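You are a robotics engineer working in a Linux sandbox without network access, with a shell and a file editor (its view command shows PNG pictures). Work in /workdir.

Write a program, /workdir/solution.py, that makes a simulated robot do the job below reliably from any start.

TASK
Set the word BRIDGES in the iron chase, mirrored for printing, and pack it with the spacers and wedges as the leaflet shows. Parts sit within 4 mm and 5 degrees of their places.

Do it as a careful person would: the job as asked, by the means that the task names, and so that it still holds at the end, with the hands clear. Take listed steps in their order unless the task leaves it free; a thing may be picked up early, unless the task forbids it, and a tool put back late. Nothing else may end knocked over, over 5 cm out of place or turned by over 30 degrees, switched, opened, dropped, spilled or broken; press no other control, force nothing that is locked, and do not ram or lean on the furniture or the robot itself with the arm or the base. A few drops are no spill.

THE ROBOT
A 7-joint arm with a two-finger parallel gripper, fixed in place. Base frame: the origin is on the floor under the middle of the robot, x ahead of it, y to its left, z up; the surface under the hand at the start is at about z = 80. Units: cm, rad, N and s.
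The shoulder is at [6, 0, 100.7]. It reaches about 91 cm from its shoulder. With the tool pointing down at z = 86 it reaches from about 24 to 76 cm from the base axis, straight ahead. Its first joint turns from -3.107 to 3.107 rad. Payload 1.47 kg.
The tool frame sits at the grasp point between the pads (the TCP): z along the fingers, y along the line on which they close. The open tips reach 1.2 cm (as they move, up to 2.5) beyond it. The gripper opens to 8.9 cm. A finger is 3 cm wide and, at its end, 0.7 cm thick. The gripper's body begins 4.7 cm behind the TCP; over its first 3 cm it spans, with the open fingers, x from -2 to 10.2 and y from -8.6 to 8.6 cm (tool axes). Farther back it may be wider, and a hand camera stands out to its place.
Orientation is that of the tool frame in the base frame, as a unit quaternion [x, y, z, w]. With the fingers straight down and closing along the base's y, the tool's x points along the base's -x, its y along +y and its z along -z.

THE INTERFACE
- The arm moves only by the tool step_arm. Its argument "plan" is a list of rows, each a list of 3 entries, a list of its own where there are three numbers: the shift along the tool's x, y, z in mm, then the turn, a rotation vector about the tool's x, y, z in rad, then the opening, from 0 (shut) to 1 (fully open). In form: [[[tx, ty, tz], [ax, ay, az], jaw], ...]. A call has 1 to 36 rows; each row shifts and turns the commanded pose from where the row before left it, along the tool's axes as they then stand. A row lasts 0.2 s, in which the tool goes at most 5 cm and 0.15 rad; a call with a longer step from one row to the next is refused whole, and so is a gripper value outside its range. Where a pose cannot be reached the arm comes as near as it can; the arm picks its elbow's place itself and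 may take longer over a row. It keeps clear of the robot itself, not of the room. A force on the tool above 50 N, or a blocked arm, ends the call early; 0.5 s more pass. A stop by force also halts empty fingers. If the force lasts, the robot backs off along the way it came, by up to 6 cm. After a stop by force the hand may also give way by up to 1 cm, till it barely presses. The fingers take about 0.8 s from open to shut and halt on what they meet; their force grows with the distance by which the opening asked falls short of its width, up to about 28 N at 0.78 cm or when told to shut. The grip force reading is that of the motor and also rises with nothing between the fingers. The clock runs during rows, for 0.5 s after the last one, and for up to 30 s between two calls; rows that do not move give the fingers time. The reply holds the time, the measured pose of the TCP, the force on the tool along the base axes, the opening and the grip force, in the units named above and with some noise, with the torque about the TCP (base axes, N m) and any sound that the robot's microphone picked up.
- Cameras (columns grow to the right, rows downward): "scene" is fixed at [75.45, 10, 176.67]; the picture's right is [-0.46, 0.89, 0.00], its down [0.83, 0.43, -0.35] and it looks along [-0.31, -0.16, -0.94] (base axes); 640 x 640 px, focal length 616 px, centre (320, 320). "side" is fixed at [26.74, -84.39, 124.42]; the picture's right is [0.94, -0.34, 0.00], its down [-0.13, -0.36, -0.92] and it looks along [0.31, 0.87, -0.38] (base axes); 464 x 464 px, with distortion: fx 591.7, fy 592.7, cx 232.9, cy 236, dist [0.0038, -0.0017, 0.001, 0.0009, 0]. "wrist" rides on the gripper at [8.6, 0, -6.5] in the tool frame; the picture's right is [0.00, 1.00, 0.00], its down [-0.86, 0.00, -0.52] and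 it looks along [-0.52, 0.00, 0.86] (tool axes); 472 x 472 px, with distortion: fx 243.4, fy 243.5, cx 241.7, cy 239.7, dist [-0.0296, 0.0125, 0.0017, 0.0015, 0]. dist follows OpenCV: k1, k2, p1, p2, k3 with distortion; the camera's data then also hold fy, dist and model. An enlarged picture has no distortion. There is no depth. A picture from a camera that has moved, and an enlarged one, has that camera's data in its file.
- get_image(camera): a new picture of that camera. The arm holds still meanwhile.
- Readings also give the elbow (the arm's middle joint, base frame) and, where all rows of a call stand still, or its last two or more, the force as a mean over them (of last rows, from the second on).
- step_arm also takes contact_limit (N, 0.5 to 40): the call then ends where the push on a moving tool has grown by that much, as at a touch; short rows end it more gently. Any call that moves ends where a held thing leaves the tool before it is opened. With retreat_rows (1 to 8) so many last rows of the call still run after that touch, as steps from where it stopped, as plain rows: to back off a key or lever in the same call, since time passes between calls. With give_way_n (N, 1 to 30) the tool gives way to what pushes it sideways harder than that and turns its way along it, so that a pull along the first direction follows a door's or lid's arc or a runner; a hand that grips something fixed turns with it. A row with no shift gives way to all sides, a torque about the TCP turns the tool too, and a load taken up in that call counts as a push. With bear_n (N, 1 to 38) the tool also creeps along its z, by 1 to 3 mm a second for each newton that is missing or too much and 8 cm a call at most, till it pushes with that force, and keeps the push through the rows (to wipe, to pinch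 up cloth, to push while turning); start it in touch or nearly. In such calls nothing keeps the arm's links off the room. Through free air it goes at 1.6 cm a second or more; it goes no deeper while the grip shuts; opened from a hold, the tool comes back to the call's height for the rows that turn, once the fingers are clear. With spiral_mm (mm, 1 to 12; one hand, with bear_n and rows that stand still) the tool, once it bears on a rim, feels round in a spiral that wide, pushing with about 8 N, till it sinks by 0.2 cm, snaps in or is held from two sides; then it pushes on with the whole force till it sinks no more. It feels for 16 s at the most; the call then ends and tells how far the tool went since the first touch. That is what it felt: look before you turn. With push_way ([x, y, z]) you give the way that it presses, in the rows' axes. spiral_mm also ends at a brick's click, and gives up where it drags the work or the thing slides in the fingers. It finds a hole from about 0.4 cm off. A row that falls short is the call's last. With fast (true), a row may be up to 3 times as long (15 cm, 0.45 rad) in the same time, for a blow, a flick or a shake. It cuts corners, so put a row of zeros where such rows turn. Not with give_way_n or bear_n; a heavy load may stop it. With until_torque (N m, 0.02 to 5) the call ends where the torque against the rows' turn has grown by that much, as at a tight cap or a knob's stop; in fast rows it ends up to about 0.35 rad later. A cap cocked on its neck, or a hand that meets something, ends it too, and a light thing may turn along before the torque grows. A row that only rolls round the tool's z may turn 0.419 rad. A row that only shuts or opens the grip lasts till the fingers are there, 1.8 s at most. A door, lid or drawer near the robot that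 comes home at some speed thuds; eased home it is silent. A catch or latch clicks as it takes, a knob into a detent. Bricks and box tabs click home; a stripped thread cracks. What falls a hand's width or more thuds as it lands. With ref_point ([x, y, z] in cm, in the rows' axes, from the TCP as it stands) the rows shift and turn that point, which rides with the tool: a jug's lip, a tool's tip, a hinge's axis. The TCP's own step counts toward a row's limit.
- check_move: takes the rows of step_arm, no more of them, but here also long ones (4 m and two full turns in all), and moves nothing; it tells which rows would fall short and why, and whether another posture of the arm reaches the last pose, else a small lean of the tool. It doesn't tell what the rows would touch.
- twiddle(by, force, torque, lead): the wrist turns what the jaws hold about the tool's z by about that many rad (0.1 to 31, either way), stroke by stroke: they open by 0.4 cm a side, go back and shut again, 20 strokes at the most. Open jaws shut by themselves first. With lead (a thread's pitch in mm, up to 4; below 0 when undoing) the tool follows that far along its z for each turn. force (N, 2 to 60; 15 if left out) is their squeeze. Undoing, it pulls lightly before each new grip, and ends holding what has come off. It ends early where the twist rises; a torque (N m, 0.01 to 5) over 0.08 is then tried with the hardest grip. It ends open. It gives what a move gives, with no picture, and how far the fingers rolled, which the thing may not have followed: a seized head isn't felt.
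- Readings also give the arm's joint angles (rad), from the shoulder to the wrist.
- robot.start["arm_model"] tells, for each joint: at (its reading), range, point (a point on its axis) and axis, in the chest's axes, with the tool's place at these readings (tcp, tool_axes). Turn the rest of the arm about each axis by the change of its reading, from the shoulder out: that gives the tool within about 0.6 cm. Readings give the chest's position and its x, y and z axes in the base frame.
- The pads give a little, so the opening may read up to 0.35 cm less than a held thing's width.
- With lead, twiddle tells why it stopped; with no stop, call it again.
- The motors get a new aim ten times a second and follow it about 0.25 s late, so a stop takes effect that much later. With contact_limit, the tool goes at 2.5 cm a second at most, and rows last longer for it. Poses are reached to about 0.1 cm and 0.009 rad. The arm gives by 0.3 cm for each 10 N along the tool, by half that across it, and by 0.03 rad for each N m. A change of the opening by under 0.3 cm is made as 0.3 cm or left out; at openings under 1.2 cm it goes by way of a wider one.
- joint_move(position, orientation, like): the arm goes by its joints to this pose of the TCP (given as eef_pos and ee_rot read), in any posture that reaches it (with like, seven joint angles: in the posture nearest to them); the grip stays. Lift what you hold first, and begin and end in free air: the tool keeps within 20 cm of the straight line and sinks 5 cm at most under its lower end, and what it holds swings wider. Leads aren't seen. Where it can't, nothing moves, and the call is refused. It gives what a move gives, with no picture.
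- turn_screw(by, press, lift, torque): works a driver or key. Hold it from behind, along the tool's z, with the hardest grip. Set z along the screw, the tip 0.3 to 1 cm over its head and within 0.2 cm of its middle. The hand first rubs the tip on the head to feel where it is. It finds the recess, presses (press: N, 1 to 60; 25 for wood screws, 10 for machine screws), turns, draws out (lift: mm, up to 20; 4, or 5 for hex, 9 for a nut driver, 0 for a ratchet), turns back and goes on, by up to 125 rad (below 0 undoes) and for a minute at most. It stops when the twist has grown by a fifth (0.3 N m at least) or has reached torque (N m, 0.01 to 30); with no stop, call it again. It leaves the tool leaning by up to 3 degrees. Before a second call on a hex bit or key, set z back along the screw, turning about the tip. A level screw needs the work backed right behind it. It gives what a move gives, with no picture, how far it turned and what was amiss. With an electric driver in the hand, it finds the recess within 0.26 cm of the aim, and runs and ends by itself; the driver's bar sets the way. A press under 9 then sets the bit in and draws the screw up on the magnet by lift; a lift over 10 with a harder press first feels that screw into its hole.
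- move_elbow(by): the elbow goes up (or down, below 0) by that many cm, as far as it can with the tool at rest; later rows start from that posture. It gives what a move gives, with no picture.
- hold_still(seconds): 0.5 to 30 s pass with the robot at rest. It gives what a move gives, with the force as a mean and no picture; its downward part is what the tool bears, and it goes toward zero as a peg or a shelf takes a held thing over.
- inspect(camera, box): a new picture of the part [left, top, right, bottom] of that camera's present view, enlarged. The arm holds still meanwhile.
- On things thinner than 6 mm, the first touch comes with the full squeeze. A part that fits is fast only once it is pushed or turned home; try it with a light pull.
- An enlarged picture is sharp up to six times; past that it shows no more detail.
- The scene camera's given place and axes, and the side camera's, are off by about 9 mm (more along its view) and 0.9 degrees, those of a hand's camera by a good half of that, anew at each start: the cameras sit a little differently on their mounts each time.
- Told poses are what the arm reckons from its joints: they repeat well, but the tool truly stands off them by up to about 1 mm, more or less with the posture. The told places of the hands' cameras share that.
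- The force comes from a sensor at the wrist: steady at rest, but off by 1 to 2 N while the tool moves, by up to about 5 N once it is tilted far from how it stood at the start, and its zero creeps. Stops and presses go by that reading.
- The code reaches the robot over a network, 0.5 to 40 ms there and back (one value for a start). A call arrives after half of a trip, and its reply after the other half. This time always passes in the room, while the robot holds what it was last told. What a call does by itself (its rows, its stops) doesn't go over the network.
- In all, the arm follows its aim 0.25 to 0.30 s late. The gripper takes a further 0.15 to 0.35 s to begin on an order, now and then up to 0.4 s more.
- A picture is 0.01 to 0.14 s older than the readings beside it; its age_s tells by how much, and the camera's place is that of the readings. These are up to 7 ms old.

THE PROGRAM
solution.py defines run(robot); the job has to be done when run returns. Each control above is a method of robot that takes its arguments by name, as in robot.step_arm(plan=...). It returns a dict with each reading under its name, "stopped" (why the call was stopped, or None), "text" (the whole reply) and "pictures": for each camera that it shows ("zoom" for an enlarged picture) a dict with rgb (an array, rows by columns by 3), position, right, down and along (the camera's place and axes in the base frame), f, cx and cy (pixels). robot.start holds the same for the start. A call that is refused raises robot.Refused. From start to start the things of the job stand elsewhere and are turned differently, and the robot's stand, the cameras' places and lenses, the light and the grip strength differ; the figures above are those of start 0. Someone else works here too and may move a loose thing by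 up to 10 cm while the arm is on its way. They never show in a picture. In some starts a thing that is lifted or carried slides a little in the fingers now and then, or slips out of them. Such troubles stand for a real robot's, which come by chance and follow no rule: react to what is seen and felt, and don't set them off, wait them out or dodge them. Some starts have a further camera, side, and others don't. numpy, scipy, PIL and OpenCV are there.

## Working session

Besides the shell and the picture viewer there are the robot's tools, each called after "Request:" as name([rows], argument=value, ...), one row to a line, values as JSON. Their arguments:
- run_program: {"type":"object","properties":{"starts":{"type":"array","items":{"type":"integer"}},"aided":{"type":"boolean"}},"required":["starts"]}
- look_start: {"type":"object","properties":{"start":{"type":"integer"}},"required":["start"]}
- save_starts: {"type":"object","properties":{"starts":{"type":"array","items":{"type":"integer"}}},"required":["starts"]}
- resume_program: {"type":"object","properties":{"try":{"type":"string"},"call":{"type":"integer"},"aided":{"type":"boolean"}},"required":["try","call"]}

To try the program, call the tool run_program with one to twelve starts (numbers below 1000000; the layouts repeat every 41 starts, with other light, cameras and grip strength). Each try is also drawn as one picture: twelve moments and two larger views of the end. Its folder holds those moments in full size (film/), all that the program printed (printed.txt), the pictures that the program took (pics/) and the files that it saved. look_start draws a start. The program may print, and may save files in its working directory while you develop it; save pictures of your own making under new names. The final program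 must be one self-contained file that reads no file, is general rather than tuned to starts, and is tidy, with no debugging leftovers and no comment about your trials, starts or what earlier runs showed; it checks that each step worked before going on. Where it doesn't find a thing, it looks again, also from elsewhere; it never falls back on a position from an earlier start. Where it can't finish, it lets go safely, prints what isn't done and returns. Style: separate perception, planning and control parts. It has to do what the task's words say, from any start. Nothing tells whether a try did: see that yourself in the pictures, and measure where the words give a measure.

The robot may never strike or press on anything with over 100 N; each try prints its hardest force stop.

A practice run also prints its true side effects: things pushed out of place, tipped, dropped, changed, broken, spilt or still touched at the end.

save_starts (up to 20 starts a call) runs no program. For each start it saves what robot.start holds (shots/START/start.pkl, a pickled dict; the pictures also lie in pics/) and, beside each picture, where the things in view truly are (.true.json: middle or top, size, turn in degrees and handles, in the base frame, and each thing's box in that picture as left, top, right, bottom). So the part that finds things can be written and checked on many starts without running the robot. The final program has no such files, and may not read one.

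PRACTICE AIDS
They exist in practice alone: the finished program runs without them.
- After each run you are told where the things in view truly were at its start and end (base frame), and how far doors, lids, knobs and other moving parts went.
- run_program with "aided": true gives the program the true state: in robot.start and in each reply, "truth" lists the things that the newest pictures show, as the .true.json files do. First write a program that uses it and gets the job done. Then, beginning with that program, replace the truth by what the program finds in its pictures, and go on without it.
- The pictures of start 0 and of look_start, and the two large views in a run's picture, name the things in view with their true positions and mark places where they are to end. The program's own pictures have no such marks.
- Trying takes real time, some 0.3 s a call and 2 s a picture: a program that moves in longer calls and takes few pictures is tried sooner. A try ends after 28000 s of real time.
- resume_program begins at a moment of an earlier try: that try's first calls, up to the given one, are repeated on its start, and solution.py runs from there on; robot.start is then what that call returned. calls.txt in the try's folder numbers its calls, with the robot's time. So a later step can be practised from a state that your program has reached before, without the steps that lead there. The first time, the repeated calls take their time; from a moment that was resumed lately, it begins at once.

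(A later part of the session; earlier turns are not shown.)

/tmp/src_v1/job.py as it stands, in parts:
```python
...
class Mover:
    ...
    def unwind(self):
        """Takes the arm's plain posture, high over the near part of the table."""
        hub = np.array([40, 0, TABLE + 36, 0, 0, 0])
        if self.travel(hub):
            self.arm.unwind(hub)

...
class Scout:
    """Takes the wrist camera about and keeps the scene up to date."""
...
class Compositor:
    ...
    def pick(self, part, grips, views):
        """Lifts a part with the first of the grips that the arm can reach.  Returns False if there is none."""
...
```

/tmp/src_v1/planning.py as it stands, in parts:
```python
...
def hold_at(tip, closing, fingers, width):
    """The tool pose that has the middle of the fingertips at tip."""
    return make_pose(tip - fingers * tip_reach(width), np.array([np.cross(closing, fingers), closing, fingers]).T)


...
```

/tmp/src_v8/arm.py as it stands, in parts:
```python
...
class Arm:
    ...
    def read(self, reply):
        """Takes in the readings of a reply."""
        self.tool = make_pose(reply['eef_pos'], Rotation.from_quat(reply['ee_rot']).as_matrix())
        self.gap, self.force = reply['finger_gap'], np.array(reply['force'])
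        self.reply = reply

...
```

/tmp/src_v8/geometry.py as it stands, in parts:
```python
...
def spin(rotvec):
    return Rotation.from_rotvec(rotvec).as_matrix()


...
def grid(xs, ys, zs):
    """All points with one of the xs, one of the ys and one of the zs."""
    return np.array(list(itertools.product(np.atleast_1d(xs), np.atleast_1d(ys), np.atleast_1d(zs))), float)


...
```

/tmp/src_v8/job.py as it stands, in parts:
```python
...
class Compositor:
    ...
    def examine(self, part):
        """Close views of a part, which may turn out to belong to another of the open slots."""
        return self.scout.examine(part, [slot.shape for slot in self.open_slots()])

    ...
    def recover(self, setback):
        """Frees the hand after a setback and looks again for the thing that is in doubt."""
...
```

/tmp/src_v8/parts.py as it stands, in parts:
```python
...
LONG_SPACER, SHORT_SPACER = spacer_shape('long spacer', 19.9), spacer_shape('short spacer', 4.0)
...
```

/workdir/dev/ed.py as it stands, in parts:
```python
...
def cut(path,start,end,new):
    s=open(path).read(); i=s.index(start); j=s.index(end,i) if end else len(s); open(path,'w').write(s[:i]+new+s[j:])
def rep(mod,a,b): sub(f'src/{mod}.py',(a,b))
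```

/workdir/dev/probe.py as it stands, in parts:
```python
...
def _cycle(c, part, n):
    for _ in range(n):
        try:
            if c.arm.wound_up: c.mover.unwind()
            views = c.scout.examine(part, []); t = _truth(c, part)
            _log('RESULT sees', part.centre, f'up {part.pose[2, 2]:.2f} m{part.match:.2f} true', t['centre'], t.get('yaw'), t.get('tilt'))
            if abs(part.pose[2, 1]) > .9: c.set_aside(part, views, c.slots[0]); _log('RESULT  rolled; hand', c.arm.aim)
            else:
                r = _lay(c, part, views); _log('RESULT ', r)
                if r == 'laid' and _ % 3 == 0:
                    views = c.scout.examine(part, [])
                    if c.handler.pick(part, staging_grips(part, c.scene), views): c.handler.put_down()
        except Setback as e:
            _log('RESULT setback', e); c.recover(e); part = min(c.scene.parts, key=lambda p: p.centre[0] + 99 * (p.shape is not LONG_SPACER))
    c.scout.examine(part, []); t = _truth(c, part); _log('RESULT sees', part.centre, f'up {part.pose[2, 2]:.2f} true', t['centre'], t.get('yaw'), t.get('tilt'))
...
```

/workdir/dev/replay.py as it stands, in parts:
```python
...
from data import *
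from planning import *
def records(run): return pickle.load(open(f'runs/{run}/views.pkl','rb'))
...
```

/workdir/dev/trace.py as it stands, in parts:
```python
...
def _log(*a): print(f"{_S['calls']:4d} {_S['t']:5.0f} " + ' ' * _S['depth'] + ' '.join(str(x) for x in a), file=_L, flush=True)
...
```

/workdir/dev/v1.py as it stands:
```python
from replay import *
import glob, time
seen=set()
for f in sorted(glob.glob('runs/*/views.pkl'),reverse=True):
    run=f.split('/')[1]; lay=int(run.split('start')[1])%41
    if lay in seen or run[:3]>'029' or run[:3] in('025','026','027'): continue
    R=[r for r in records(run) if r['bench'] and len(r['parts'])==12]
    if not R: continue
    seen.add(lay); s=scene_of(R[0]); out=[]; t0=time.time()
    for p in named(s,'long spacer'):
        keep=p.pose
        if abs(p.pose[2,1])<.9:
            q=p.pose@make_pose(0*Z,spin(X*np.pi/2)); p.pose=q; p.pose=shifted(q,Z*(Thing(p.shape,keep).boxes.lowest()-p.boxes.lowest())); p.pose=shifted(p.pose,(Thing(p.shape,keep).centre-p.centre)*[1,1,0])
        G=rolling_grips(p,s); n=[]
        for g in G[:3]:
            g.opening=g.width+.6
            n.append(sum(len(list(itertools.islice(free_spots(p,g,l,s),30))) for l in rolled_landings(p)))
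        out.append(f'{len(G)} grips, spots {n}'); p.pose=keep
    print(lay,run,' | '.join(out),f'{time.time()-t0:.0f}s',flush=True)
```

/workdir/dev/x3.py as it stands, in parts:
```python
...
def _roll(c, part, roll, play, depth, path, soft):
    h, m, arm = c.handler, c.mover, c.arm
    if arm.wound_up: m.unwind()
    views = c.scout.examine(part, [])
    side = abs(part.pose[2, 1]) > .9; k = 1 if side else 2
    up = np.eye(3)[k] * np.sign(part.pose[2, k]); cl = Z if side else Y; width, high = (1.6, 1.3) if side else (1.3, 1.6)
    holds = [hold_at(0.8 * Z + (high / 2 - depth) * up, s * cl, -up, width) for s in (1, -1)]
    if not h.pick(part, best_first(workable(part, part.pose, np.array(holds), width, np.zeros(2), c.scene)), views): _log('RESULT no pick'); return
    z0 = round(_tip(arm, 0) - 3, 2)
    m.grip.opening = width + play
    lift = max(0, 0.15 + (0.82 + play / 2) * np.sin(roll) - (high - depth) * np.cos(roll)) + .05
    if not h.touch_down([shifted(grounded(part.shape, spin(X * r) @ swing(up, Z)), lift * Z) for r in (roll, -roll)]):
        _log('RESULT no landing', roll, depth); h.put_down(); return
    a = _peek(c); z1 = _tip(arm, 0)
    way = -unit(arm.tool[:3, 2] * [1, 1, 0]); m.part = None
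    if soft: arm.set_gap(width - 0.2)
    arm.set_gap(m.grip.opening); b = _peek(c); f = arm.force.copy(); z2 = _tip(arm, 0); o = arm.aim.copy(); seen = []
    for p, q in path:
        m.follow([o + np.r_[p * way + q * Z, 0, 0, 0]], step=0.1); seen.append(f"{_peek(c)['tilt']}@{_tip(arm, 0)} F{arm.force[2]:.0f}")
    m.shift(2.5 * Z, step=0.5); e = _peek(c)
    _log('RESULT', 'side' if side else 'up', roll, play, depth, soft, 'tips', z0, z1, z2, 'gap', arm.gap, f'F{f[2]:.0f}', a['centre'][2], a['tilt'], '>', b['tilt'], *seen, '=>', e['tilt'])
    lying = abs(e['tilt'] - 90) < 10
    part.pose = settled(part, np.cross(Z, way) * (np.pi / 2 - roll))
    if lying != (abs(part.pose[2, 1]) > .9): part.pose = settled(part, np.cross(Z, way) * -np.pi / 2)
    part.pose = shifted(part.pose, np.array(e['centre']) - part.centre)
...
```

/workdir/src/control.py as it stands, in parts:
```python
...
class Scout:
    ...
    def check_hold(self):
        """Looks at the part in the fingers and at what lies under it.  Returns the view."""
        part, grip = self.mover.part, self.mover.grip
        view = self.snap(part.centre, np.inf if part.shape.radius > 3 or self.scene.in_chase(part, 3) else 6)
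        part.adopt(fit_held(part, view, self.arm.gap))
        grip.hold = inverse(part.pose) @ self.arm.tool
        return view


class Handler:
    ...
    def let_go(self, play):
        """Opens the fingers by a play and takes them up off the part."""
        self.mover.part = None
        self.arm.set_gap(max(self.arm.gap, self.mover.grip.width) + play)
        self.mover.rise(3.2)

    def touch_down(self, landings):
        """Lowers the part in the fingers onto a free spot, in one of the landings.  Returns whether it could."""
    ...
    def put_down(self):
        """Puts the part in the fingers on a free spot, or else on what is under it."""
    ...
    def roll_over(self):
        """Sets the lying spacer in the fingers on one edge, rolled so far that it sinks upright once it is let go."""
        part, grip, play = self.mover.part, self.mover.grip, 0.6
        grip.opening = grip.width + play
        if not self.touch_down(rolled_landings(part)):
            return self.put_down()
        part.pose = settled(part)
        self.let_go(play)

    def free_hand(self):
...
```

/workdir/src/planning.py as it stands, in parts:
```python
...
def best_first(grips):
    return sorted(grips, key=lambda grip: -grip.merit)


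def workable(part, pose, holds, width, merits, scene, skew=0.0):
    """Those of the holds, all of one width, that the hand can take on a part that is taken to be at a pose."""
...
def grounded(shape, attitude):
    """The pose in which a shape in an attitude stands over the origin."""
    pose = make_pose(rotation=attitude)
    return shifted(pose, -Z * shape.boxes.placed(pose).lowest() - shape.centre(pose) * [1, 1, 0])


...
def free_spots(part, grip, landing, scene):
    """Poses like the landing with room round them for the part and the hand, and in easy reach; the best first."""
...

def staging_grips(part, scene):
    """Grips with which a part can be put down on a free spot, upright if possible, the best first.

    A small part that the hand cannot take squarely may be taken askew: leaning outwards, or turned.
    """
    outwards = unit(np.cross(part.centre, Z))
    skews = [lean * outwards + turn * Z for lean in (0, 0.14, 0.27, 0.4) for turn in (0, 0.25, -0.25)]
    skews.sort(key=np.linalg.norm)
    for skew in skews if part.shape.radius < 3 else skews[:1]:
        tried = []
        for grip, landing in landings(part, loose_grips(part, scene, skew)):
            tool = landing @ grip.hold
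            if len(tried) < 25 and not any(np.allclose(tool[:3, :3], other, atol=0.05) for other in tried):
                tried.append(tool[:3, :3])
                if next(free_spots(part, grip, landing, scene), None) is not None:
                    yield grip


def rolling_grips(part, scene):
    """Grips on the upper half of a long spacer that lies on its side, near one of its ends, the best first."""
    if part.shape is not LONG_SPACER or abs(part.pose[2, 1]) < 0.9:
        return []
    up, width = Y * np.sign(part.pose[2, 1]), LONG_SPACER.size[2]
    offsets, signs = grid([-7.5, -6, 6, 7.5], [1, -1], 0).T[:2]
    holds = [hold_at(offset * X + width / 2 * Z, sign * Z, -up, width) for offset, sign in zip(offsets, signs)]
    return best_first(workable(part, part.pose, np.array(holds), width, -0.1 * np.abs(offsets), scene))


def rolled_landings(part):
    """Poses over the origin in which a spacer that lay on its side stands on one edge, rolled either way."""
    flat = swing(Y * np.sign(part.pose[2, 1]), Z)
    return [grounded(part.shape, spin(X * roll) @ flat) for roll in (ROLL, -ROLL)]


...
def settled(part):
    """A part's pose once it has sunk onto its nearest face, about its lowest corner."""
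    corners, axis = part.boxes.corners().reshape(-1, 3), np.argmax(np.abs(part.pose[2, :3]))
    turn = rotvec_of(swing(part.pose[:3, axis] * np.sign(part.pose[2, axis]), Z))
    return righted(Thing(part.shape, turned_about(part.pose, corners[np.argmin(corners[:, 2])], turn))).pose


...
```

```bash
cd /workdir && cat > /tmp/e2.py <<'EOF'
import sys; sys.path.insert(0,'dev')
from ed import *
cut('src/planning.py', 'def rolling_grips(', 'def rolled_landings(', '''def rolling_grips(part, scene):
    """Grips near the ends of a long spacer that lies on its side, with which it can be rolled up, the best first."""
    if part.shape is not LONG_SPACER or abs(part.pose[2, 1]) < 0.9:
        return
    up, width = Y * np.sign(part.pose[2, 1]), LONG_SPACER.size[2]
    offsets, signs = grid([-7.5, -6, 6, 7.5], [1, -1], 0).T[:2]
    holds = [hold_at(offset * X + width / 2 * Z, sign * Z, -up, width) for offset, sign in zip(offsets, signs)]
    for grip in best_first(workable(part, part.pose, np.array(holds), width, -0.1 * np.abs(offsets), scene)):
        if any(has_spot(part, grip, landing, scene) for landing in rolled_landings(part)):
            yield grip


''')
rep('planning', '''                if next(free_spots(part, grip, landing, scene), None) is not None:
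''', '''                if has_spot(part, grip, landing, scene):
''')
rep('planning', '''def staging_grips(part, scene):''', '''def has_spot(part, grip, landing, scene):
    return next(free_spots(part, grip, landing, scene), None) is not None


def staging_grips(part, scene):''')
rep('control', '''        part, grip, play = self.mover.part, self.mover.grip, 0.6
        grip.opening = grip.width + play
        if not self.touch_down(rolled_landings(part)):
            return self.put_down()
        part.pose = settled(part)
        self.let_go(play)
''', '''        part, grip = self.mover.part, self.mover.grip
        if not self.touch_down(rolled_landings(part)):
            return self.put_down()
        part.pose = settled(part)
        self.let_go(grip.opening - grip.width)
''')
EOF
python3 /tmp/e2.py && python3 - <<'EOF'
s=open('/workdir/dev/v1.py').read()
s=s.replace("G=rolling_grips(p,s); n=[]","G=list(rolling_grips(p,s)); n=[]").replace("            g.opening=g.width+.6\n","").replace("{len(G)} grips","{len(G)} grips {set(round(g.opening,1) for g in G)}")
open('/workdir/dev/v1.py','w').write(s)
EOF
timeout 560 python3 dev/v1.py | sed 's/np.float64//g'
```

```text
17 029_start99 8 grips {2.2}, spots [8, 7, 7] | 8 grips {2.2}, spots [2, 2, 2] 0s
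10 029_start92 8 grips {2.2}, spots [8, 3, 3] | 6 grips {2.2}, spots [2, 2, 3] 1s
2 029_start84 8 grips {2.2}, spots [1, 2, 2] | 4 grips {2.2}, spots [1, 1, 1] 0s
0 029_start82 8 grips {2.2}, spots [6, 5, 5] | 8 grips {2.2}, spots [2, 2, 3] 0s
23 029_start105 4 grips {2.2}, spots [1, 1, 1] | 4 grips {2.2}, spots [3, 3, 4] 0s
20 029_start102 4 grips {2.2}, spots [1, 2, 5] | 0 grips set(), spots [] 0s
14 028_start96 4 grips {2.2}, spots [2, 4, 8] | 8 grips {2.2}, spots [4, 2, 2] 0s
13 028_start95 8 grips {2.2}, spots [7, 6, 6] | 4 grips {2.2}, spots [2, 2, 2] 0s
8 028_start90 4 grips {2.2}, spots [2, 12, 1] | 0 grips set(), spots [] 0s
22 028_start104 0 grips set(), spots [] | 8 grips {2.2}, spots [5, 1, 1] 0s
21 028_start103 8 grips {2.2}, spots [10, 7, 7] | 0 grips set(), spots [] 0s
19 028_start101 8 grips {2.2}, spots [2, 1, 1] | 4 grips {2.2}, spots [1, 2, 2] 0s
25 024_start66 3 grips {2.2}, spots [3, 7, 1] | 4 grips {2.2}, spots [1, 3, 1] 0s
12 024_start53 8 grips {2.2}, spots [5, 6, 6] | 3 grips {2.2}, spots [1, 1, 4] 0s
7 024_start48 4 grips {2.2}, spots [2, 3, 3] | 0 grips set(), spots [] 0s
24 023_start24 4 grips {2.2}, spots [7, 13, 25] | 8 grips {2.2}, spots [2, 1, 1] 0s
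18 019_start18 8 grips {2.2}, spots [11, 7, 7] | 0 grips set(), spots [] 0s
16 019_start16 8 grips {2.2}, spots [5, 4, 4] | 8 grips {2.2}, spots [1, 1, 1] 1s
9 018_start9 8 grips {2.2}, spots [10, 2, 2] | 6 grips {2.2}, spots [1, 1, 3] 0s
3 018_start3 8 grips {2.2}, spots [10, 5, 16] | 0 grips set(), spots [] 0s
15 018_start15 4 grips {2.2}, spots [15, 20, 32] | 4 grips {2.2}, spots [1, 3, 2] 0s
11 018_start11 8 grips {2.2}, spots [5, 4, 9] | 1 grips {2.2}, spots [1] 0s
6 017_start6 6 grips {2.2}, spots [1, 1, 4] | 2 grips {2.2}, spots [1, 1] 0s
5 017_start5 8 grips {2.2}, spots [7, 5, 5] | 8 grips {2.2}, spots [1, 1, 1] 1s
1 017_start1 8 grips {2.2}, spots [11, 5, 5] | 8 grips {2.2}, spots [2, 3, 3] 1s
4 015_start4 8 grips {2.2}, spots [11, 22, 22] | 6 grips {2.2}, spots [3, 10, 4] 0s
```

```bash
cd /workdir && cat build.py | head -30 && cat > dev/lay.py <<'EOF'
from job import *
# practice only: lays the long spacers on their sides before the job
def _lay_both(c):
    h = c.handler
    for part in [p for p in c.scene.parts if p.shape is LONG_SPACER]:
        try:
            if c.arm.wound_up: c.mover.unwind()
            views = c.scout.examine(part, []); L = [grounded(part.shape, spin(X * r)) for r in (.95, -.95)]
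            holds = [hold_at(o * X + 0.95 * Z, s * Y, -Z, 1.3) for s in (1, -1) for o in (-6, 6, -7.5, 7.5)]
            G = [g for g in best_first(workable(part, part.pose, np.array(holds), 1.3, np.zeros(8), c.scene)) if g.opening < 2 and any(has_spot(part, g, l, c.scene) for l in L)]
            if not h.pick(part, G, views): _log('RESULT no pick'); continue
            if not h.touch_down(L): h.put_down(); _log('RESULT no landing'); continue
            part.pose = settled(part); h.let_go(.6); _log('RESULT laid')
            if c.arm.wound_up: c.mover.unwind()
            views = c.scout.examine(part, [])
            if h.pick(part, staging_grips(part, c.scene), views): h.put_down()
        except Setback as e: _log('RESULT setback', e); c.recover(e)
_stock0 = Scout.take_stock
def _stock1(s): _stock0(s); _lay_both(_S['comp'])
Scout.take_stock = _stock1
EOF
python3 build.py trace lay; cp -r src /tmp/src_v9
```

```text
"""usage: build.py module... (files in src/ or paths) -> solution.py"""
import sys,re,os
mods='head geometry hand parts vision detect planning arm control job'.split()+[f'dev/{m}.py' for m in sys.argv[1:]]
out=[]
for m in mods:
    s=open(m if os.path.exists(m) and m.endswith('.py') else f'src/{m}.py').read()
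    s=re.sub(r'^from \w+ import \*\n','',s,flags=re.M)
    out.append(s.strip('\n'))
open('solution.py','w').write('\n\n\n'.join(out)+'\n')
import py_compile; py_compile.compile('solution.py',cfile='/tmp/x.pyc',doraise=True); print(len(open('solution.py').readlines()),'lines')
import dis,builtins,types,tempfile
os.chdir(tempfile.mkdtemp()); code=compile('\n\n\n'.join(out),'solution.py','exec'); G={'__name__':'solution'}; sys.modules['solution']=types.ModuleType('solution'); exec(code,G)
def names(c):
    yield from (i.argval for i in dis.get_instructions(c) if i.opname=='LOAD_GLOBAL')
    for k in c.co_consts:
        if isinstance(k,types.CodeType): yield from names(k)
print('undefined:',{n for n in names(code) if n not in G and not hasattr(builtins,n)})
2566 lines
undefined: set()
```

Request:
run_program(starts=[126,130,132,136,141,145], aided=true)

```text
start 126: the program ran to its end; ended at 1081 s after 722 calls; force stops 0; side effects: none; picture: runs/034_start126/film.png
truly, at the start (base frame, cm): long spacer middle [70.6, -37.8, 82.3], turned -90.0 degrees; letter b block middle [57.1, 14.0, 82.7], turned -115.0 degrees; letter r block middle [77.9, 10.6, 81.2], turned -10.0 degrees; letter i block middle [67.1, 5.9, 82.7], turned -25.0 degrees; letter d block middle [62.3, 24.0, 81.3], turned -34.0 degrees; letter g block middle [59.6, 2.9, 82.7], turned -87.0 degrees; letter e block middle [63.0, 17.5, 82.7], turned -179.0 degrees; letter s block middle [62.2, -45.1, 82.7], turned -95.0 degrees; short spacer middle [54.8, -44.1, 82.3], turned 174.0 degrees; long spacer middle [56.4, -34.1, 82.3], turned -173.0 degrees; short wedge middle [57.5, -6.6, 83.4], turned -90.0 degrees; long wedge middle [57.5, -19.1, 83.4], turned -90.0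 degrees; loan card middle [68.0, 25.0, 80.1], turned -180.0 degrees; ink pad middle [72.0, 38.0, 80.8], turned -90.0 degrees; lease middle [45.0, 58.0, 80.0], its own corners [[55.5, 72.9, 80.0], [34.5, 72.9, 80.0], [34.5, 43.2, 80.0], [55.5, 43.2, 80.0]], 100% lying open
truly, at the end (base frame, cm): long spacer middle [70.8, -14.1, 82.7], turned 90.0 degrees; letter b block middle [68.1, -22.8, 83.1], turned -90.0 degrees; letter r block middle [68.1, -20.1, 83.1], turned -90.0 degrees; letter i block middle [68.1, -18.1, 83.1], turned -90.0 degrees; letter d block middle [68.1, -16.1, 83.1], turned -90.0 degrees; letter g block middle [68.1, -13.2, 83.1], turned -90.0 degrees; letter e block middle [68.1, -10.7, 83.1], turned -90.0 degrees; letter s block middle [68.1, -8.4, 83.1], turned -90.0 degrees; short spacer middle [68.1, -6.5, 82.7], turned 180.0 degrees; long spacer middle [65.4, -14.0, 82.7], turned -89.0 degrees; short wedge middle [68.1, -4.8, 83.8], turned 0.0 degrees; long wedge middle [63.9, -14.1, 83.8], turned -90.0 degrees; typesetting board middle [64.1, -14.1, 80.7], turned -90.0 degrees; iron chase middle [67.3, -14.1, 82.1], turned -90.0 degrees
truly, parts that move: label printer print key slides from 0 (shut) to 3 (open) mm: -0 at the start, -0 to -0 on the way, -0 at the end; blue mailer left side turns from 90 (shut) to 0 (open) degrees: 0 at the start, 0 to 0 on the way, 0 at the end
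BRIDGES is set and packed.
calls 722 t 1080.9 cpu 166 MB 275

start 130: the program ran to its end; ended at 2489 s after 1820 calls; force stops 0; side effects: none; picture: runs/034_start130/film.png
truly, at the start (base frame, cm): long spacer middle [55.6, -32.8, 82.3], turned -90.0 degrees; letter b block middle [46.1, 19.4, 82.7], turned 156.0 degrees; letter r block middle [57.2, 22.8, 82.7], turned 52.0 degrees; letter i block middle [47.5, 7.0, 82.7], turned 9.0 degrees; letter d block middle [39.7, 23.3, 82.7], turned 19.0 degrees; letter g block middle [44.6, 7.9, 82.7], turned -87.0 degrees; letter e block middle [53.6, 14.4, 82.7], turned -90.0 degrees; letter s block middle [41.7, -38.6, 82.7], turned -98.0 degrees; short spacer middle [46.0, -30.0, 82.3], turned 105.0 degrees; long spacer middle [50.9, -32.8, 82.3], turned -90.0 degrees; short wedge middle [42.5, -1.6, 83.4], turned -90.0 degrees; long wedge middle [43.1, -16.6, 83.4], turned 89.0 degrees; typesetting board middle [49.1, -9.1, 80.7], turned -90.0 degrees; loan card middle [53.0, 30.0, 80.1], turned -180.0 degrees; iron chase middle [52.3, -9.1, 82.1], turned -90.0 degrees
truly, at the end (base frame, cm): long spacer middle [56.2, -22.7, 83.2], turned -96.0 degrees; letter b block middle [52.5, -17.7, 83.1], turned -92.0 degrees; letter r block middle [52.6, -15.1, 83.1], turned -92.0 degrees; letter i block middle [52.7, -13.1, 83.1], turned 88.0 degrees; letter d block middle [52.7, -11.0, 83.1], turned -92.0 degrees; letter g block middle [52.8, -8.2, 83.1], turned -92.0 degrees; letter e block middle [52.9, -5.6, 83.1], turned -92.0 degrees; letter s block middle [53.0, -3.3, 83.1], turned -92.0 degrees; short spacer middle [52.9, -1.5, 82.7], turned -1.0 degrees; long spacer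 middle [55.4, -9.1, 82.7], turned -92.0 degrees; short wedge middle [42.5, -1.6, 83.4], turned -90.0 degrees; long wedge middle [43.1, -16.6, 83.4], turned 89.0 degrees; iron chase middle [52.3, -9.1, 82.1], turned -90.0 degrees; typesetting board middle [49.1, -9.1, 80.7], turned -90.0 degrees; printing forme leaflet middle [69.4, -10.5, 93.3], turned -90.0 degrees; loan card middle [53.0, 30.0, 80.1], turned -180.0 degrees
truly, parts that move: label printer print key slides from 0 (shut) to 3 (open) mm: -0 at the start, -0 to -0 on the way, -0 at the end; embossing press lever turns from 0 (shut) to 48 (open) degrees: -0 at the start, -0 to -0 on the way, -0 at the end; label printer y key slides from 0 (shut) to 3 (open) mm: -0 at the start, -0 to -0 on the way, -0 at the end
Looking again: the fingers did not close on the long spacer as they should.
Looking again: the long spacer is no longer there.
Looking again: the fingers did not close on the long spacer as they should.
Looking again: the fingers did not close on the long spacer as they should.
Looking again: the long spacer slipped out.
Looking again: something is in the way of the letter R.
Looking again: the long spacer cannot be taken.
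Looking again: the long spacer cannot be taken.
Looking again: the fingers did not close on the letter B as they should.
Looking again: the letter G has slid in the fingers.
Looking again: the fingers did not close on the short spacer as they should.
Looking again: the fingers did not close on the short spacer as they should.
Looking again: the fingers did not close on the short spacer as they should.
Looking again: the fingers did not close on the short spacer as they should.
Looking again: the short spacer has slid in the fingers.
Looking again: the fingers did not close on the short spacer as they should.
Looking again: the fingers did not close on the long spacer as they should.
Looking again: the short spacer cannot be taken.
Not in place: far spacer, letter B, letter R, letter I, letter D, near spacer, long wedge, short wedge.
calls 1820 t 2488.7 cpu 369 MB 276

start 132: the program ran to its end; ended at 1128 s after 757 calls; force stops 0; side effects: none; picture: runs/034_start132/film.png
truly, at the start (base frame, cm): long spacer middle [65.6, -22.8, 82.3], turned -90.0 degrees; letter b block middle [50.3, 25.9, 82.7], turned 93.0 degrees; letter r block middle [74.4, 26.2, 81.2], turned -67.0 degrees; letter i block middle [63.9, 17.0, 82.7], turned 81.0 degrees; letter d block middle [47.4, 32.4, 81.9], turned 50.0 degrees; letter g block middle [50.9, 21.8, 82.7], turned 106.0 degrees; letter e block middle [56.3, 27.3, 82.7], turned -68.0 degrees; letter s block middle [55.2, -25.6, 82.7], turned 82.0 degrees; short spacer middle [47.7, -33.4, 80.6], turned -95.0 degrees; long spacer middle [60.9, -22.8, 82.3], turned -90.0 degrees; short wedge middle [52.5, 8.4, 83.4], turned -90.0 degrees; long wedge middle [52.5, -4.1, 83.4], turned -90.0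 degrees; typesetting board middle [59.1, 0.9, 80.7], turned -90.0 degrees; iron chase middle [62.3, 0.9, 82.1], turned -90.0 degrees; booklet middle [65.0, -46.0, 80.3], turned -97.0 degrees; booklet middle [65.0, -46.0, 80.1], turned -86.0 degrees
truly, at the end (base frame, cm): long spacer middle [60.4, 1.0, 82.7], turned -89.0 degrees; letter b block middle [63.1, -7.8, 83.1], turned -90.0 degrees; letter r block middle [63.1, -5.1, 83.1], turned -90.0 degrees; letter i block middle [63.1, -3.1, 83.1], turned 90.0 degrees; letter d block middle [63.1, -1.1, 83.1], turned -90.0 degrees; letter g block middle [63.1, 1.8, 83.1], turned -90.0 degrees; letter e block middle [63.1, 4.3, 83.1], turned -90.0 degrees; letter s block middle [63.1, 6.6, 83.1], turned 90.0 degrees; short spacer middle [63.1, 8.5, 82.7], turned 0.0 degrees; long spacer middle [65.8, 0.9, 82.7], turned -90.0 degrees; short wedge middle [63.0, 10.1, 83.8], turned 0.0 degrees; long wedge middle [58.9, 1.0, 83.8], turned -90.0 degrees; typesetting board middle [59.1, 0.9, 80.7], turned -90.0 degrees; iron chase middle [62.3, 0.9, 82.1], turned -90.0 degrees; printing forme leaflet middle [79.4, -0.5, 93.3], turned -90.0 degrees
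truly, parts that move: label printer print key slides from 0 (shut) to 3 (open) mm: -0 at the start, -0 to -0 on the way, -0 at the end
BRIDGES is set and packed.
calls 757 t 1128.0 cpu 172 MB 276

start 136: the program ran to its end; ended at 1061 s after 724 calls; force stops 0; side effects: none; picture: runs/034_start136/film.png
truly, at the start (base frame, cm): long spacer middle [60.6, -27.8, 82.3], turned -90.0 degrees; letter b block middle [46.0, 23.7, 82.7], turned 73.0 degrees; letter r block middle [58.2, 21.0, 82.7], turned 79.0 degrees; letter i block middle [58.6, 12.9, 82.7], turned -88.0 degrees; letter d block middle [41.3, 29.6, 81.4], turned 27.0 degrees; letter g block middle [49.6, 12.9, 82.7], turned -87.0 degrees; letter e block middle [68.4, 21.9, 81.2], turned -93.0 degrees; letter s block middle [46.5, -35.2, 82.7], turned -33.0 degrees; short spacer middle [48.9, -20.7, 82.3], turned -15.0 degrees; long spacer middle [55.9, -27.8, 82.3], turned -90.0 degrees; short wedge middle [47.6, 7.3, 83.4], turned -65.0 degrees; long wedge middle [47.5, -9.1, 83.4], turned -90.0 degrees; booklet middle [60.0, -51.0, 80.3], turned -97.0 degrees
truly, at the end (base frame, cm): long spacer middle [55.4, -4.1, 82.7], turned -89.0 degrees; letter b block middle [58.1, -12.8, 83.1], turned -90.0 degrees; letter r block middle [58.1, -10.1, 83.1], turned -90.0 degrees; letter i block middle [58.1, -8.1, 83.1], turned -90.0 degrees; letter d block middle [58.1, -6.1, 83.1], turned -90.0 degrees; letter g block middle [58.1, -3.2, 83.1], turned -90.0 degrees; letter e block middle [58.1, -0.7, 83.1], turned -90.0 degrees; letter s block middle [58.1, 1.6, 83.1], turned -90.0 degrees; short spacer middle [58.1, 3.5, 82.7], turned 0.0 degrees; long spacer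 middle [60.8, -4.1, 82.7], turned -90.0 degrees; short wedge middle [57.9, 5.1, 83.8], turned 0.0 degrees; long wedge middle [53.9, -4.1, 83.8], turned -90.0 degrees; typesetting board middle [54.1, -4.1, 80.7], turned -90.0 degrees; iron chase middle [57.3, -4.1, 82.1], turned -90.0 degrees; printing forme leaflet middle [74.4, -5.5, 93.3], turned -90.0 degrees
truly, parts that move: label printer print key slides from 0 (shut) to 3 (open) mm: -0 at the start, -0 to -0 on the way, -0 at the end; booklet stapler lever turns from 0 (shut) to 48 (open) degrees: -0 at the start, -0 to -0 on the way, -0 at the end; label printer delete key slides from 0 (shut) to 3 (open) mm: -0 at the start, -0 to -0 on the way, -0 at the end
Looking again: the long spacer slipped out.
Looking again: the long spacer slipped out.
BRIDGES is set and packed.
calls 724 t 1060.6 cpu 158 MB 277

start 141: the program ran to its end; ended at 1119 s after 739 calls; force stops 0; side effects: none; picture: runs/034_start141/film.png
truly, at the start (base frame, cm): long spacer middle [60.6, -32.8, 82.3], turned -90.0 degrees; letter b block middle [49.6, 14.4, 82.7], turned -86.0 degrees; letter r block middle [67.7, 23.2, 81.2], turned -2.0 degrees; letter i block middle [55.1, 8.6, 82.7], turned 37.0 degrees; letter d block middle [45.3, 19.5, 82.7], turned 126.0 degrees; letter g block middle [45.2, 9.8, 82.7], turned 13.0 degrees; letter e block middle [57.9, 23.8, 82.7], turned -99.0 degrees; letter s block middle [46.9, -37.2, 82.7], turned -11.0 degrees; short spacer middle [47.0, -44.9, 80.8], turned -31.0 degrees; long spacer middle [54.7, -34.0, 82.3], turned 96.0 degrees; short wedge middle [47.5, -1.6, 83.4], turned -90.0 degrees; long wedge middle [47.5, -14.1, 83.4], turned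 -90.0 degrees; loan card middle [58.0, 30.0, 80.1], turned 180.0 degrees; ink pad middle [62.0, 43.0, 80.8], turned -90.0 degrees; rubber stamp middle [72.0, 31.0, 83.9], turned 90.0 degrees; label printer print key middle [78.4, 39.7, 82.9], slid to -0.0 (shut 0.0, open 0.3)
truly, at the end (base frame, cm): long spacer middle [60.8, -9.1, 82.7], turned 90.0 degrees; letter b block middle [58.1, -17.8, 83.1], turned -90.0 degrees; letter r block middle [58.1, -15.2, 83.1], turned -90.0 degrees; letter i block middle [58.1, -13.2, 83.1], turned 90.0 degrees; letter d block middle [58.1, -11.1, 83.1], turned -90.0 degrees; letter g block middle [58.1, -8.3, 83.1], turned -90.0 degrees; letter e block middle [58.1, -5.7, 83.1], turned -90.0 degrees; letter s block middle [58.1, -3.4, 83.1], turned -90.0 degrees; short spacer middle [58.1, -1.5, 82.7], turned 0.0 degrees; long spacer middle [55.4, -9.1, 82.7], turned 91.0 degrees; short wedge middle [58.0, 0.1, 83.8], turned -180.0 degrees; long wedge middle [54.0, -9.2, 83.8], turned -90.0 degrees; typesetting board middle [54.1, -9.1, 80.7], turned -90.0 degrees; iron chase middle [57.3, -9.1, 82.1], turned -90.0 degrees; printing forme leaflet middle [74.4, -10.5, 93.3], turned -90.0 degrees; loan card middle [58.0, 30.0, 80.1], turned 180.0 degrees
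truly, parts that move: label printer print key slides from 0 (shut) to 3 (open) mm: -0 at the start, -0 to -0 on the way, -0 at the end
BRIDGES is set and packed.
calls 739 t 1118.8 cpu 154 MB 275

start 145: the program ran to its end; ended at 1086 s after 764 calls; force stops 0; side effects: none; picture: runs/034_start145/film.png
truly, at the start (base frame, cm): long spacer middle [65.6, -17.8, 82.3], turned -90.0 degrees; letter b block middle [50.4, 29.4, 82.7], turned -117.0 degrees; letter r block middle [73.9, 31.0, 81.2], turned -127.0 degrees; letter i block middle [59.0, 23.9, 82.7], turned -162.0 degrees; letter d block middle [50.1, 37.5, 82.7], turned 33.0 degrees; letter g block middle [54.6, 22.9, 82.7], turned -87.0 degrees; letter e block middle [66.3, 30.1, 82.7], turned -82.0 degrees; letter s block middle [54.9, -18.0, 82.7], turned -142.0 degrees; short spacer middle [53.8, -23.7, 82.3], turned -16.0 degrees; long spacer middle [60.9, -17.8, 82.3], turned -90.0 degrees; short wedge middle [52.5, 13.4, 83.4], turned -90.0 degrees; long wedge middle [52.5, 0.9, 83.4], turned -90.0 degrees
truly, at the end (base frame, cm): long spacer middle [65.8, 6.0, 82.7], turned -90.0 degrees; letter b block middle [63.1, -2.8, 83.1], turned -90.0 degrees; letter r block middle [63.1, -0.1, 83.1], turned -90.0 degrees; letter i block middle [63.1, 1.9, 83.1], turned -90.0 degrees; letter d block middle [63.1, 3.9, 83.1], turned -90.0 degrees; letter g block middle [63.1, 6.8, 83.1], turned -90.0 degrees; letter e block middle [63.1, 9.3, 83.1], turned -90.0 degrees; letter s block middle [63.1, 11.6, 83.1], turned -90.0 degrees; short spacer middle [63.1, 13.6, 82.7], turned 0.0 degrees; long spacer middle [60.4, 6.0, 82.7], turned 91.0 degrees; short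 wedge middle [63.0, 15.2, 83.8], turned 0.0 degrees; long wedge middle [59.0, 5.9, 83.8], turned -89.0 degrees; typesetting board middle [59.1, 5.9, 80.7], turned -90.0 degrees; iron chase middle [62.3, 5.9, 82.1], turned -90.0 degrees; printing forme leaflet middle [79.4, 4.5, 93.3], turned -90.0 degrees
truly, parts that move: label printer print key slides from 0 (shut) to 3 (open) mm: -0 at the start, -0 to -0 on the way, -0 at the end
Looking again: the long spacer is no longer there.
Looking again: the letter D has slid in the fingers.
Looking again: the short wedge has slid in the fingers.
BRIDGES is set and packed.
calls 764 t 1086.2 cpu 161 MB 274
```

```bash
cd /workdir; grep -c roll_over runs/034*/trace.txt; grep -v "^ *[0-9]* *[0-9]* *> [0-9]*r\|joint_move\|clutter\|held \|chase True" runs/034_start130/trace.txt | cut -c1-190 | sed -n '18,125p' | sed 's/  */ /g'
```

```text
runs/034_start126/trace.txt:1
runs/034_start130/trace.txt:0
runs/034_start132/trace.txt:2
runs/034_start136/trace.txt:1
runs/034_start141/trace.txt:2
runs/034_start145/trace.txt:0
 101 107 examine long spacer
 107 144 long spacer [ 55.52 -32.55 82.51] yaw 90 tilt 0 m0.84/26 true-off [-0.08 0.25 0.21] yaw -90.0 tilt 0 2 views
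 107 144 pick long spacer
 107 144 False
 107 144 RESULT no pick
 107 144 examine long spacer
 113 151 long spacer [ 50.81 -32.56 82.44] yaw 90 tilt 0 m0.87/27 true-off [-0.09 0.24 0.14] yaw -90.0 tilt 0 2 views
 113 151 pick long spacer
 121 165 SETBACK the fingers did not close on the long spacer as they should
 121 165 RESULT setback the fingers did not close on the long spacer as they should
 121 165 recover
 122 166 survey
 149 186 long wedge [ 42.8 -16.5 83.55] yaw 89 tilt 0 m0.65/15 true-off [-0.3 0.1 0.15] yaw 89.0 tilt 0
 149 186 short wedge [42.23 -1.42 83.6 ] yaw 90 tilt 1 m0.63/8 true-off [-0.27 0.18 0.2 ] yaw -90.0 tilt 0
 149 186 long spacer [ 55.31 -32.74 82.36] yaw 90 tilt 0 m0.89/20 true-off [-0.29 0.06 0.06] yaw -90.0 tilt 0
 149 186 long spacer [ 50.65 -32.73 82.41] yaw 90 tilt 0 m0.90/19 true-off [-0.35 0.07 0.11] yaw -90.0 tilt 0
 149 186 short spacer [ 45.69 -29.93 82.45] yaw 105 tilt 0 m0.83/10 true-off [-0.31 0.07 0.15] yaw 105.0 tilt 0
 149 186 letter G [44.31 8.05 82.94] yaw -87 tilt 1 m0.74/21 true-off [-0.29 0.15 0.24] yaw -87.0 tilt 0
 149 186 letter E [53.33 14.47 83.01] yaw -91 tilt 1 m0.70/18 true-off [-0.27 0.07 0.31] yaw -90.0 tilt 0
 149 186 letter B [45.81 19.49 83.02] yaw 156 tilt 0 m0.63/17 true-off [-0.29 0.09 0.32] yaw 156.0 tilt 0
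 149 186 letter R [56.99 22.78 82.94] yaw 52 tilt 1 m0.63/17 true-off [-0.21 -0.02 0.24] yaw 52.0 tilt 0
 149 186 letter D [39.38 23.43 82.8 ] yaw 20 tilt 1 m0.60/17 true-off [-0.32 0.13 0.1 ] yaw 19.0 tilt 0
 149 186 letter S [ 41.41 -38.49 82.87] yaw 82 tilt 0 m0.75/20 true-off [-0.29 0.11 0.17] yaw -98.0 tilt 0
 149 186 letter I [47.27 7.14 82.79] yaw 9 tilt 1 m0.63/14 true-off [-0.23 0.14 0.09] yaw 9.0 tilt 0
 149 186 advance far spacer long spacer
 149 186 examine long spacer
 155 194 long spacer [ 55.25 -32.87 82.04] yaw 90 tilt 2 m0.86/18 true-off [-0.35 -0.07 -0.26] yaw -90.0 tilt 0 2 views
 155 194 pick long spacer
 159 203 SETBACK the long spacer is no longer there
 159 203 recover
 160 205 survey
 184 224 long wedge [ 42.9 -16.42 83.57] yaw 89 tilt 0 m0.74/14 true-off [-0.2 0.18 0.17] yaw 89.0 tilt 0
 184 224 short wedge [42.23 -1.42 83.6 ] yaw 90 tilt 1 m0.63/8 true-off [-0.27 0.18 0.2 ] yaw -90.0 tilt 0
 184 224 long spacer [ 50.79 -32.61 82.43] yaw 90 tilt 0 m0.83/19 true-off [-0.21 0.19 0.13] yaw -90.0 tilt 0
 184 224 short spacer [ 45.85 -29.81 82.44] yaw 105 tilt 0 m0.71/8 true-off [-0.15 0.19 0.14] yaw 105.0 tilt 0
 184 224 letter G [44.31 8.05 82.94] yaw -87 tilt 1 m0.74/21 true-off [-0.29 0.15 0.24] yaw -87.0 tilt 0
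 184 224 letter E [53.33 14.47 83.01] yaw -91 tilt 1 m0.70/18 true-off [-0.27 0.07 0.31] yaw -90.0 tilt 0
 184 224 letter B [45.81 19.49 83.02] yaw 156 tilt 0 m0.63/17 true-off [-0.29 0.09 0.32] yaw 156.0 tilt 0
 184 224 letter R [56.99 22.78 82.94] yaw 52 tilt 1 m0.63/17 true-off [-0.21 -0.02 0.24] yaw 52.0 tilt 0
 184 224 letter D [39.38 23.43 82.8 ] yaw 20 tilt 1 m0.60/17 true-off [-0.32 0.13 0.1 ] yaw 19.0 tilt 0
 184 224 letter S [ 41.58 -38.37 82.8 ] yaw 82 tilt 0 m0.80/22 true-off [-0.12 0.23 0.1 ] yaw -98.0 tilt 0
 184 224 letter I [47.27 7.14 82.79] yaw 9 tilt 1 m0.63/14 true-off [-0.23 0.14 0.09] yaw 9.0 tilt 0
 184 224 long spacer [ 55.43 -32.62 82.36] yaw 90 tilt 1 m0.84/18 true-off [-0.17 0.18 0.06] yaw -90.0 tilt 0
 184 224 advance far spacer long spacer
 184 224 examine long spacer
 190 235 long spacer [ 55.54 -32.54 82.52] yaw 90 tilt 0 m0.82/26 true-off [-0.06 0.26 0.22] yaw -90.0 tilt 0 2 views
 190 235 pick long spacer
 198 249 SETBACK the fingers did not close on the long spacer as they should
 198 249 recover
 199 250 survey
 223 269 long wedge [ 42.9 -16.42 83.57] yaw 89 tilt 0 m0.74/14 true-off [-0.2 0.18 0.17] yaw 89.0 tilt 0
 223 269 short wedge [42.23 -1.42 83.6 ] yaw 90 tilt 1 m0.63/8 true-off [-0.27 0.18 0.2 ] yaw -90.0 tilt 0
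 223 269 long spacer [ 50.8 -32.64 82.42] yaw 90 tilt 0 m0.86/20 true-off [-0.2 0.16 0.12] yaw -90.0 tilt 0
 223 269 short spacer [ 45.85 -29.82 82.45] yaw 105 tilt 0 m0.70/8 true-off [-0.15 0.18 0.15] yaw 105.0 tilt 0
 223 269 letter G [44.31 8.05 82.94] yaw -87 tilt 1 m0.74/21 true-off [-0.29 0.15 0.24] yaw -87.0 tilt 0
 223 269 letter E [53.33 14.47 83.01] yaw -91 tilt 1 m0.70/18 true-off [-0.27 0.07 0.31] yaw -90.0 tilt 0
 223 269 letter B [45.81 19.49 83.02] yaw 156 tilt 0 m0.63/17 true-off [-0.29 0.09 0.32] yaw 156.0 tilt 0
 223 269 letter R [56.99 22.78 82.94] yaw 52 tilt 1 m0.63/17 true-off [-0.21 -0.02 0.24] yaw 52.0 tilt 0
 223 269 letter D [39.38 23.43 82.8 ] yaw 20 tilt 1 m0.60/17 true-off [-0.32 0.13 0.1 ] yaw 19.0 tilt 0
 223 269 letter S [ 41.57 -38.37 82.81] yaw 82 tilt 0 m0.80/20 true-off [-0.13 0.23 0.11] yaw -98.0 tilt 0
 223 269 letter I [47.27 7.14 82.79] yaw 9 tilt 1 m0.63/14 true-off [-0.23 0.14 0.09] yaw 9.0 tilt 0
 223 269 long spacer [ 55.42 -32.57 82.4 ] yaw 90 tilt 0 m0.92/19 true-off [-0.18 0.13 0.1 ] yaw -90.0 tilt 0
 223 269 advance far spacer long spacer
 223 269 examine long spacer
 229 276 long spacer [ 55.51 -32.56 82.51] yaw 90 tilt 0 m0.85/26 true-off [-0.09 0.14 0.21] yaw -90.0 tilt 0 2 views
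 229 276 pick long spacer
 237 290 SETBACK the fingers did not close on the long spacer as they should
 237 290 recover
 238 291 survey
 262 310 long wedge [ 42.9 -16.42 83.57] yaw 89 tilt 0 m0.74/14 true-off [-0.2 0.18 0.17] yaw 89.0 tilt 0
 262 310 short wedge [42.23 -1.42 83.6 ] yaw 90 tilt 1 m0.63/8 true-off [-0.27 0.18 0.2 ] yaw -90.0 tilt 0
 262 310 long spacer [ 50.79 -32.61 82.42] yaw 90 tilt 0 m0.73/16 true-off [-0.21 0.19 0.12] yaw -90.0 tilt 0
 262 310 short spacer [ 45.84 -29.81 82.44] yaw 106 tilt 0 m0.65/7 true-off [-0.16 0.19 0.14] yaw 105.0 tilt 0
 262 310 letter G [44.31 8.05 82.94] yaw -87 tilt 1 m0.74/21 true-off [-0.29 0.15 0.24] yaw -87.0 tilt 0
 262 310 letter E [53.33 14.47 83.01] yaw -91 tilt 1 m0.70/18 true-off [-0.27 0.07 0.31] yaw -90.0 tilt 0
 262 310 letter B [45.81 19.49 83.02] yaw 156 tilt 0 m0.63/17 true-off [-0.29 0.09 0.32] yaw 156.0 tilt 0
 262 310 letter R [56.99 22.78 82.94] yaw 52 tilt 1 m0.63/17 true-off [-0.21 -0.02 0.24] yaw 52.0 tilt 0
 262 310 letter D [39.38 23.43 82.8 ] yaw 20 tilt 1 m0.60/17 true-off [-0.32 0.13 0.1 ] yaw 19.0 tilt 0
 262 310 letter S [ 41.56 -38.38 82.8 ] yaw 82 tilt 0 m0.79/19 true-off [-0.14 0.22 0.1 ] yaw -98.0 tilt 0
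 262 310 letter I [47.27 7.14 82.79] yaw 9 tilt 1 m0.63/14 true-off [-0.23 0.14 0.09] yaw 9.0 tilt 0
 262 310 long spacer [ 55.5 -32.56 82.35] yaw 90 tilt 0 m0.89/16 true-off [-0.2 0.14 0.05] yaw -90.0 tilt 0
 262 310 advance far spacer long spacer
 262 310 examine long spacer
 268 317 long spacer [ 55.58 -32.56 82.5 ] yaw 91 tilt 0 m0.83/26 true-off [-0.12 0.14 0.2 ] yaw -90.0 tilt 0 2 views
 268 317 pick long spacer
 276 331 gap 1.29 open 2.5 stance [ 55.61 -32.56 88.06 1.58 0. 0. ] q [-0.5 0.5 -0.1 1.6 0.1 1. -2.2]
 276 331 set_in far spacer
 279 334 SETBACK the long spacer slipped out
 279 334 recover
 280 335 survey
 298 348 long wedge [ 42.9 -16.43 83.58] yaw 89 tilt 0 m0.72/15 true-off [-0.2 0.17 0.18] yaw 89.0 tilt 0
 298 348 short wedge [42.23 -1.42 83.6 ] yaw 90 tilt 1 m0.63/8 true-off [-0.27 0.18 0.2 ] yaw -90.0 tilt 0
 298 348 long spacer [ 50.8 -32.58 82.48] yaw 90 tilt 0 m0.88/18 true-off [-0.2 0.22 0.18] yaw -90.0 tilt 0
 298 348 short spacer [ 45.84 -29.77 82.45] yaw 105 tilt 0 m0.68/9 true-off [-0.16 0.23 0.15] yaw 105.0 tilt 0
 298 348 letter G [44.31 8.05 82.94] yaw -87 tilt 1 m0.74/21 true-off [-0.29 0.15 0.24] yaw -87.0 tilt 0
 298 348 letter E [53.33 14.47 83.01] yaw -91 tilt 1 m0.70/18 true-off [-0.27 0.07 0.31] yaw -90.0 tilt 0
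 298 348 letter B [45.81 19.49 83.02] yaw 156 tilt 0 m0.63/17 true-off [-0.29 0.09 0.32] yaw 156.0 tilt 0
 298 348 letter R [56.99 22.78 82.94] yaw 52 tilt 1 m0.63/17 true-off [-0.21 -0.02 0.24] yaw 52.0 tilt 0
 298 348 letter D [39.38 23.43 82.8 ] yaw 20 tilt 1 m0.60/17 true-off [-0.32 0.13 0.1 ] yaw 19.0 tilt 0
 298 348 letter S [ 41.58 -38.35 82.81] yaw 82 tilt 0 m0.74/19 true-off [-0.12 0.25 0.11] yaw -98.0 tilt 0
 298 348 letter I [47.27 7.14 82.79] yaw 9 tilt 1 m0.63/14 true-off [-0.23 0.14 0.09] yaw 9.0 tilt 0
 298 348 long spacer [ 55.78 -22.19 83.41] yaw -85 tilt 90 m0.80/17 true-off [-0.22 0.31 0.21] yaw -85.0 tilt 89
 298 348 check_forme
 304 363 FORME 
 304 363 advance far spacer long spacer
 304 363 examine long spacer
 310 372 long spacer [ 50.85 -32.54 82.42] yaw 90 tilt 0 m0.83/25 true-off [-0.15 0.26 0.12] yaw -90.0 tilt 0 2 views
 310 372 pick long spacer
```

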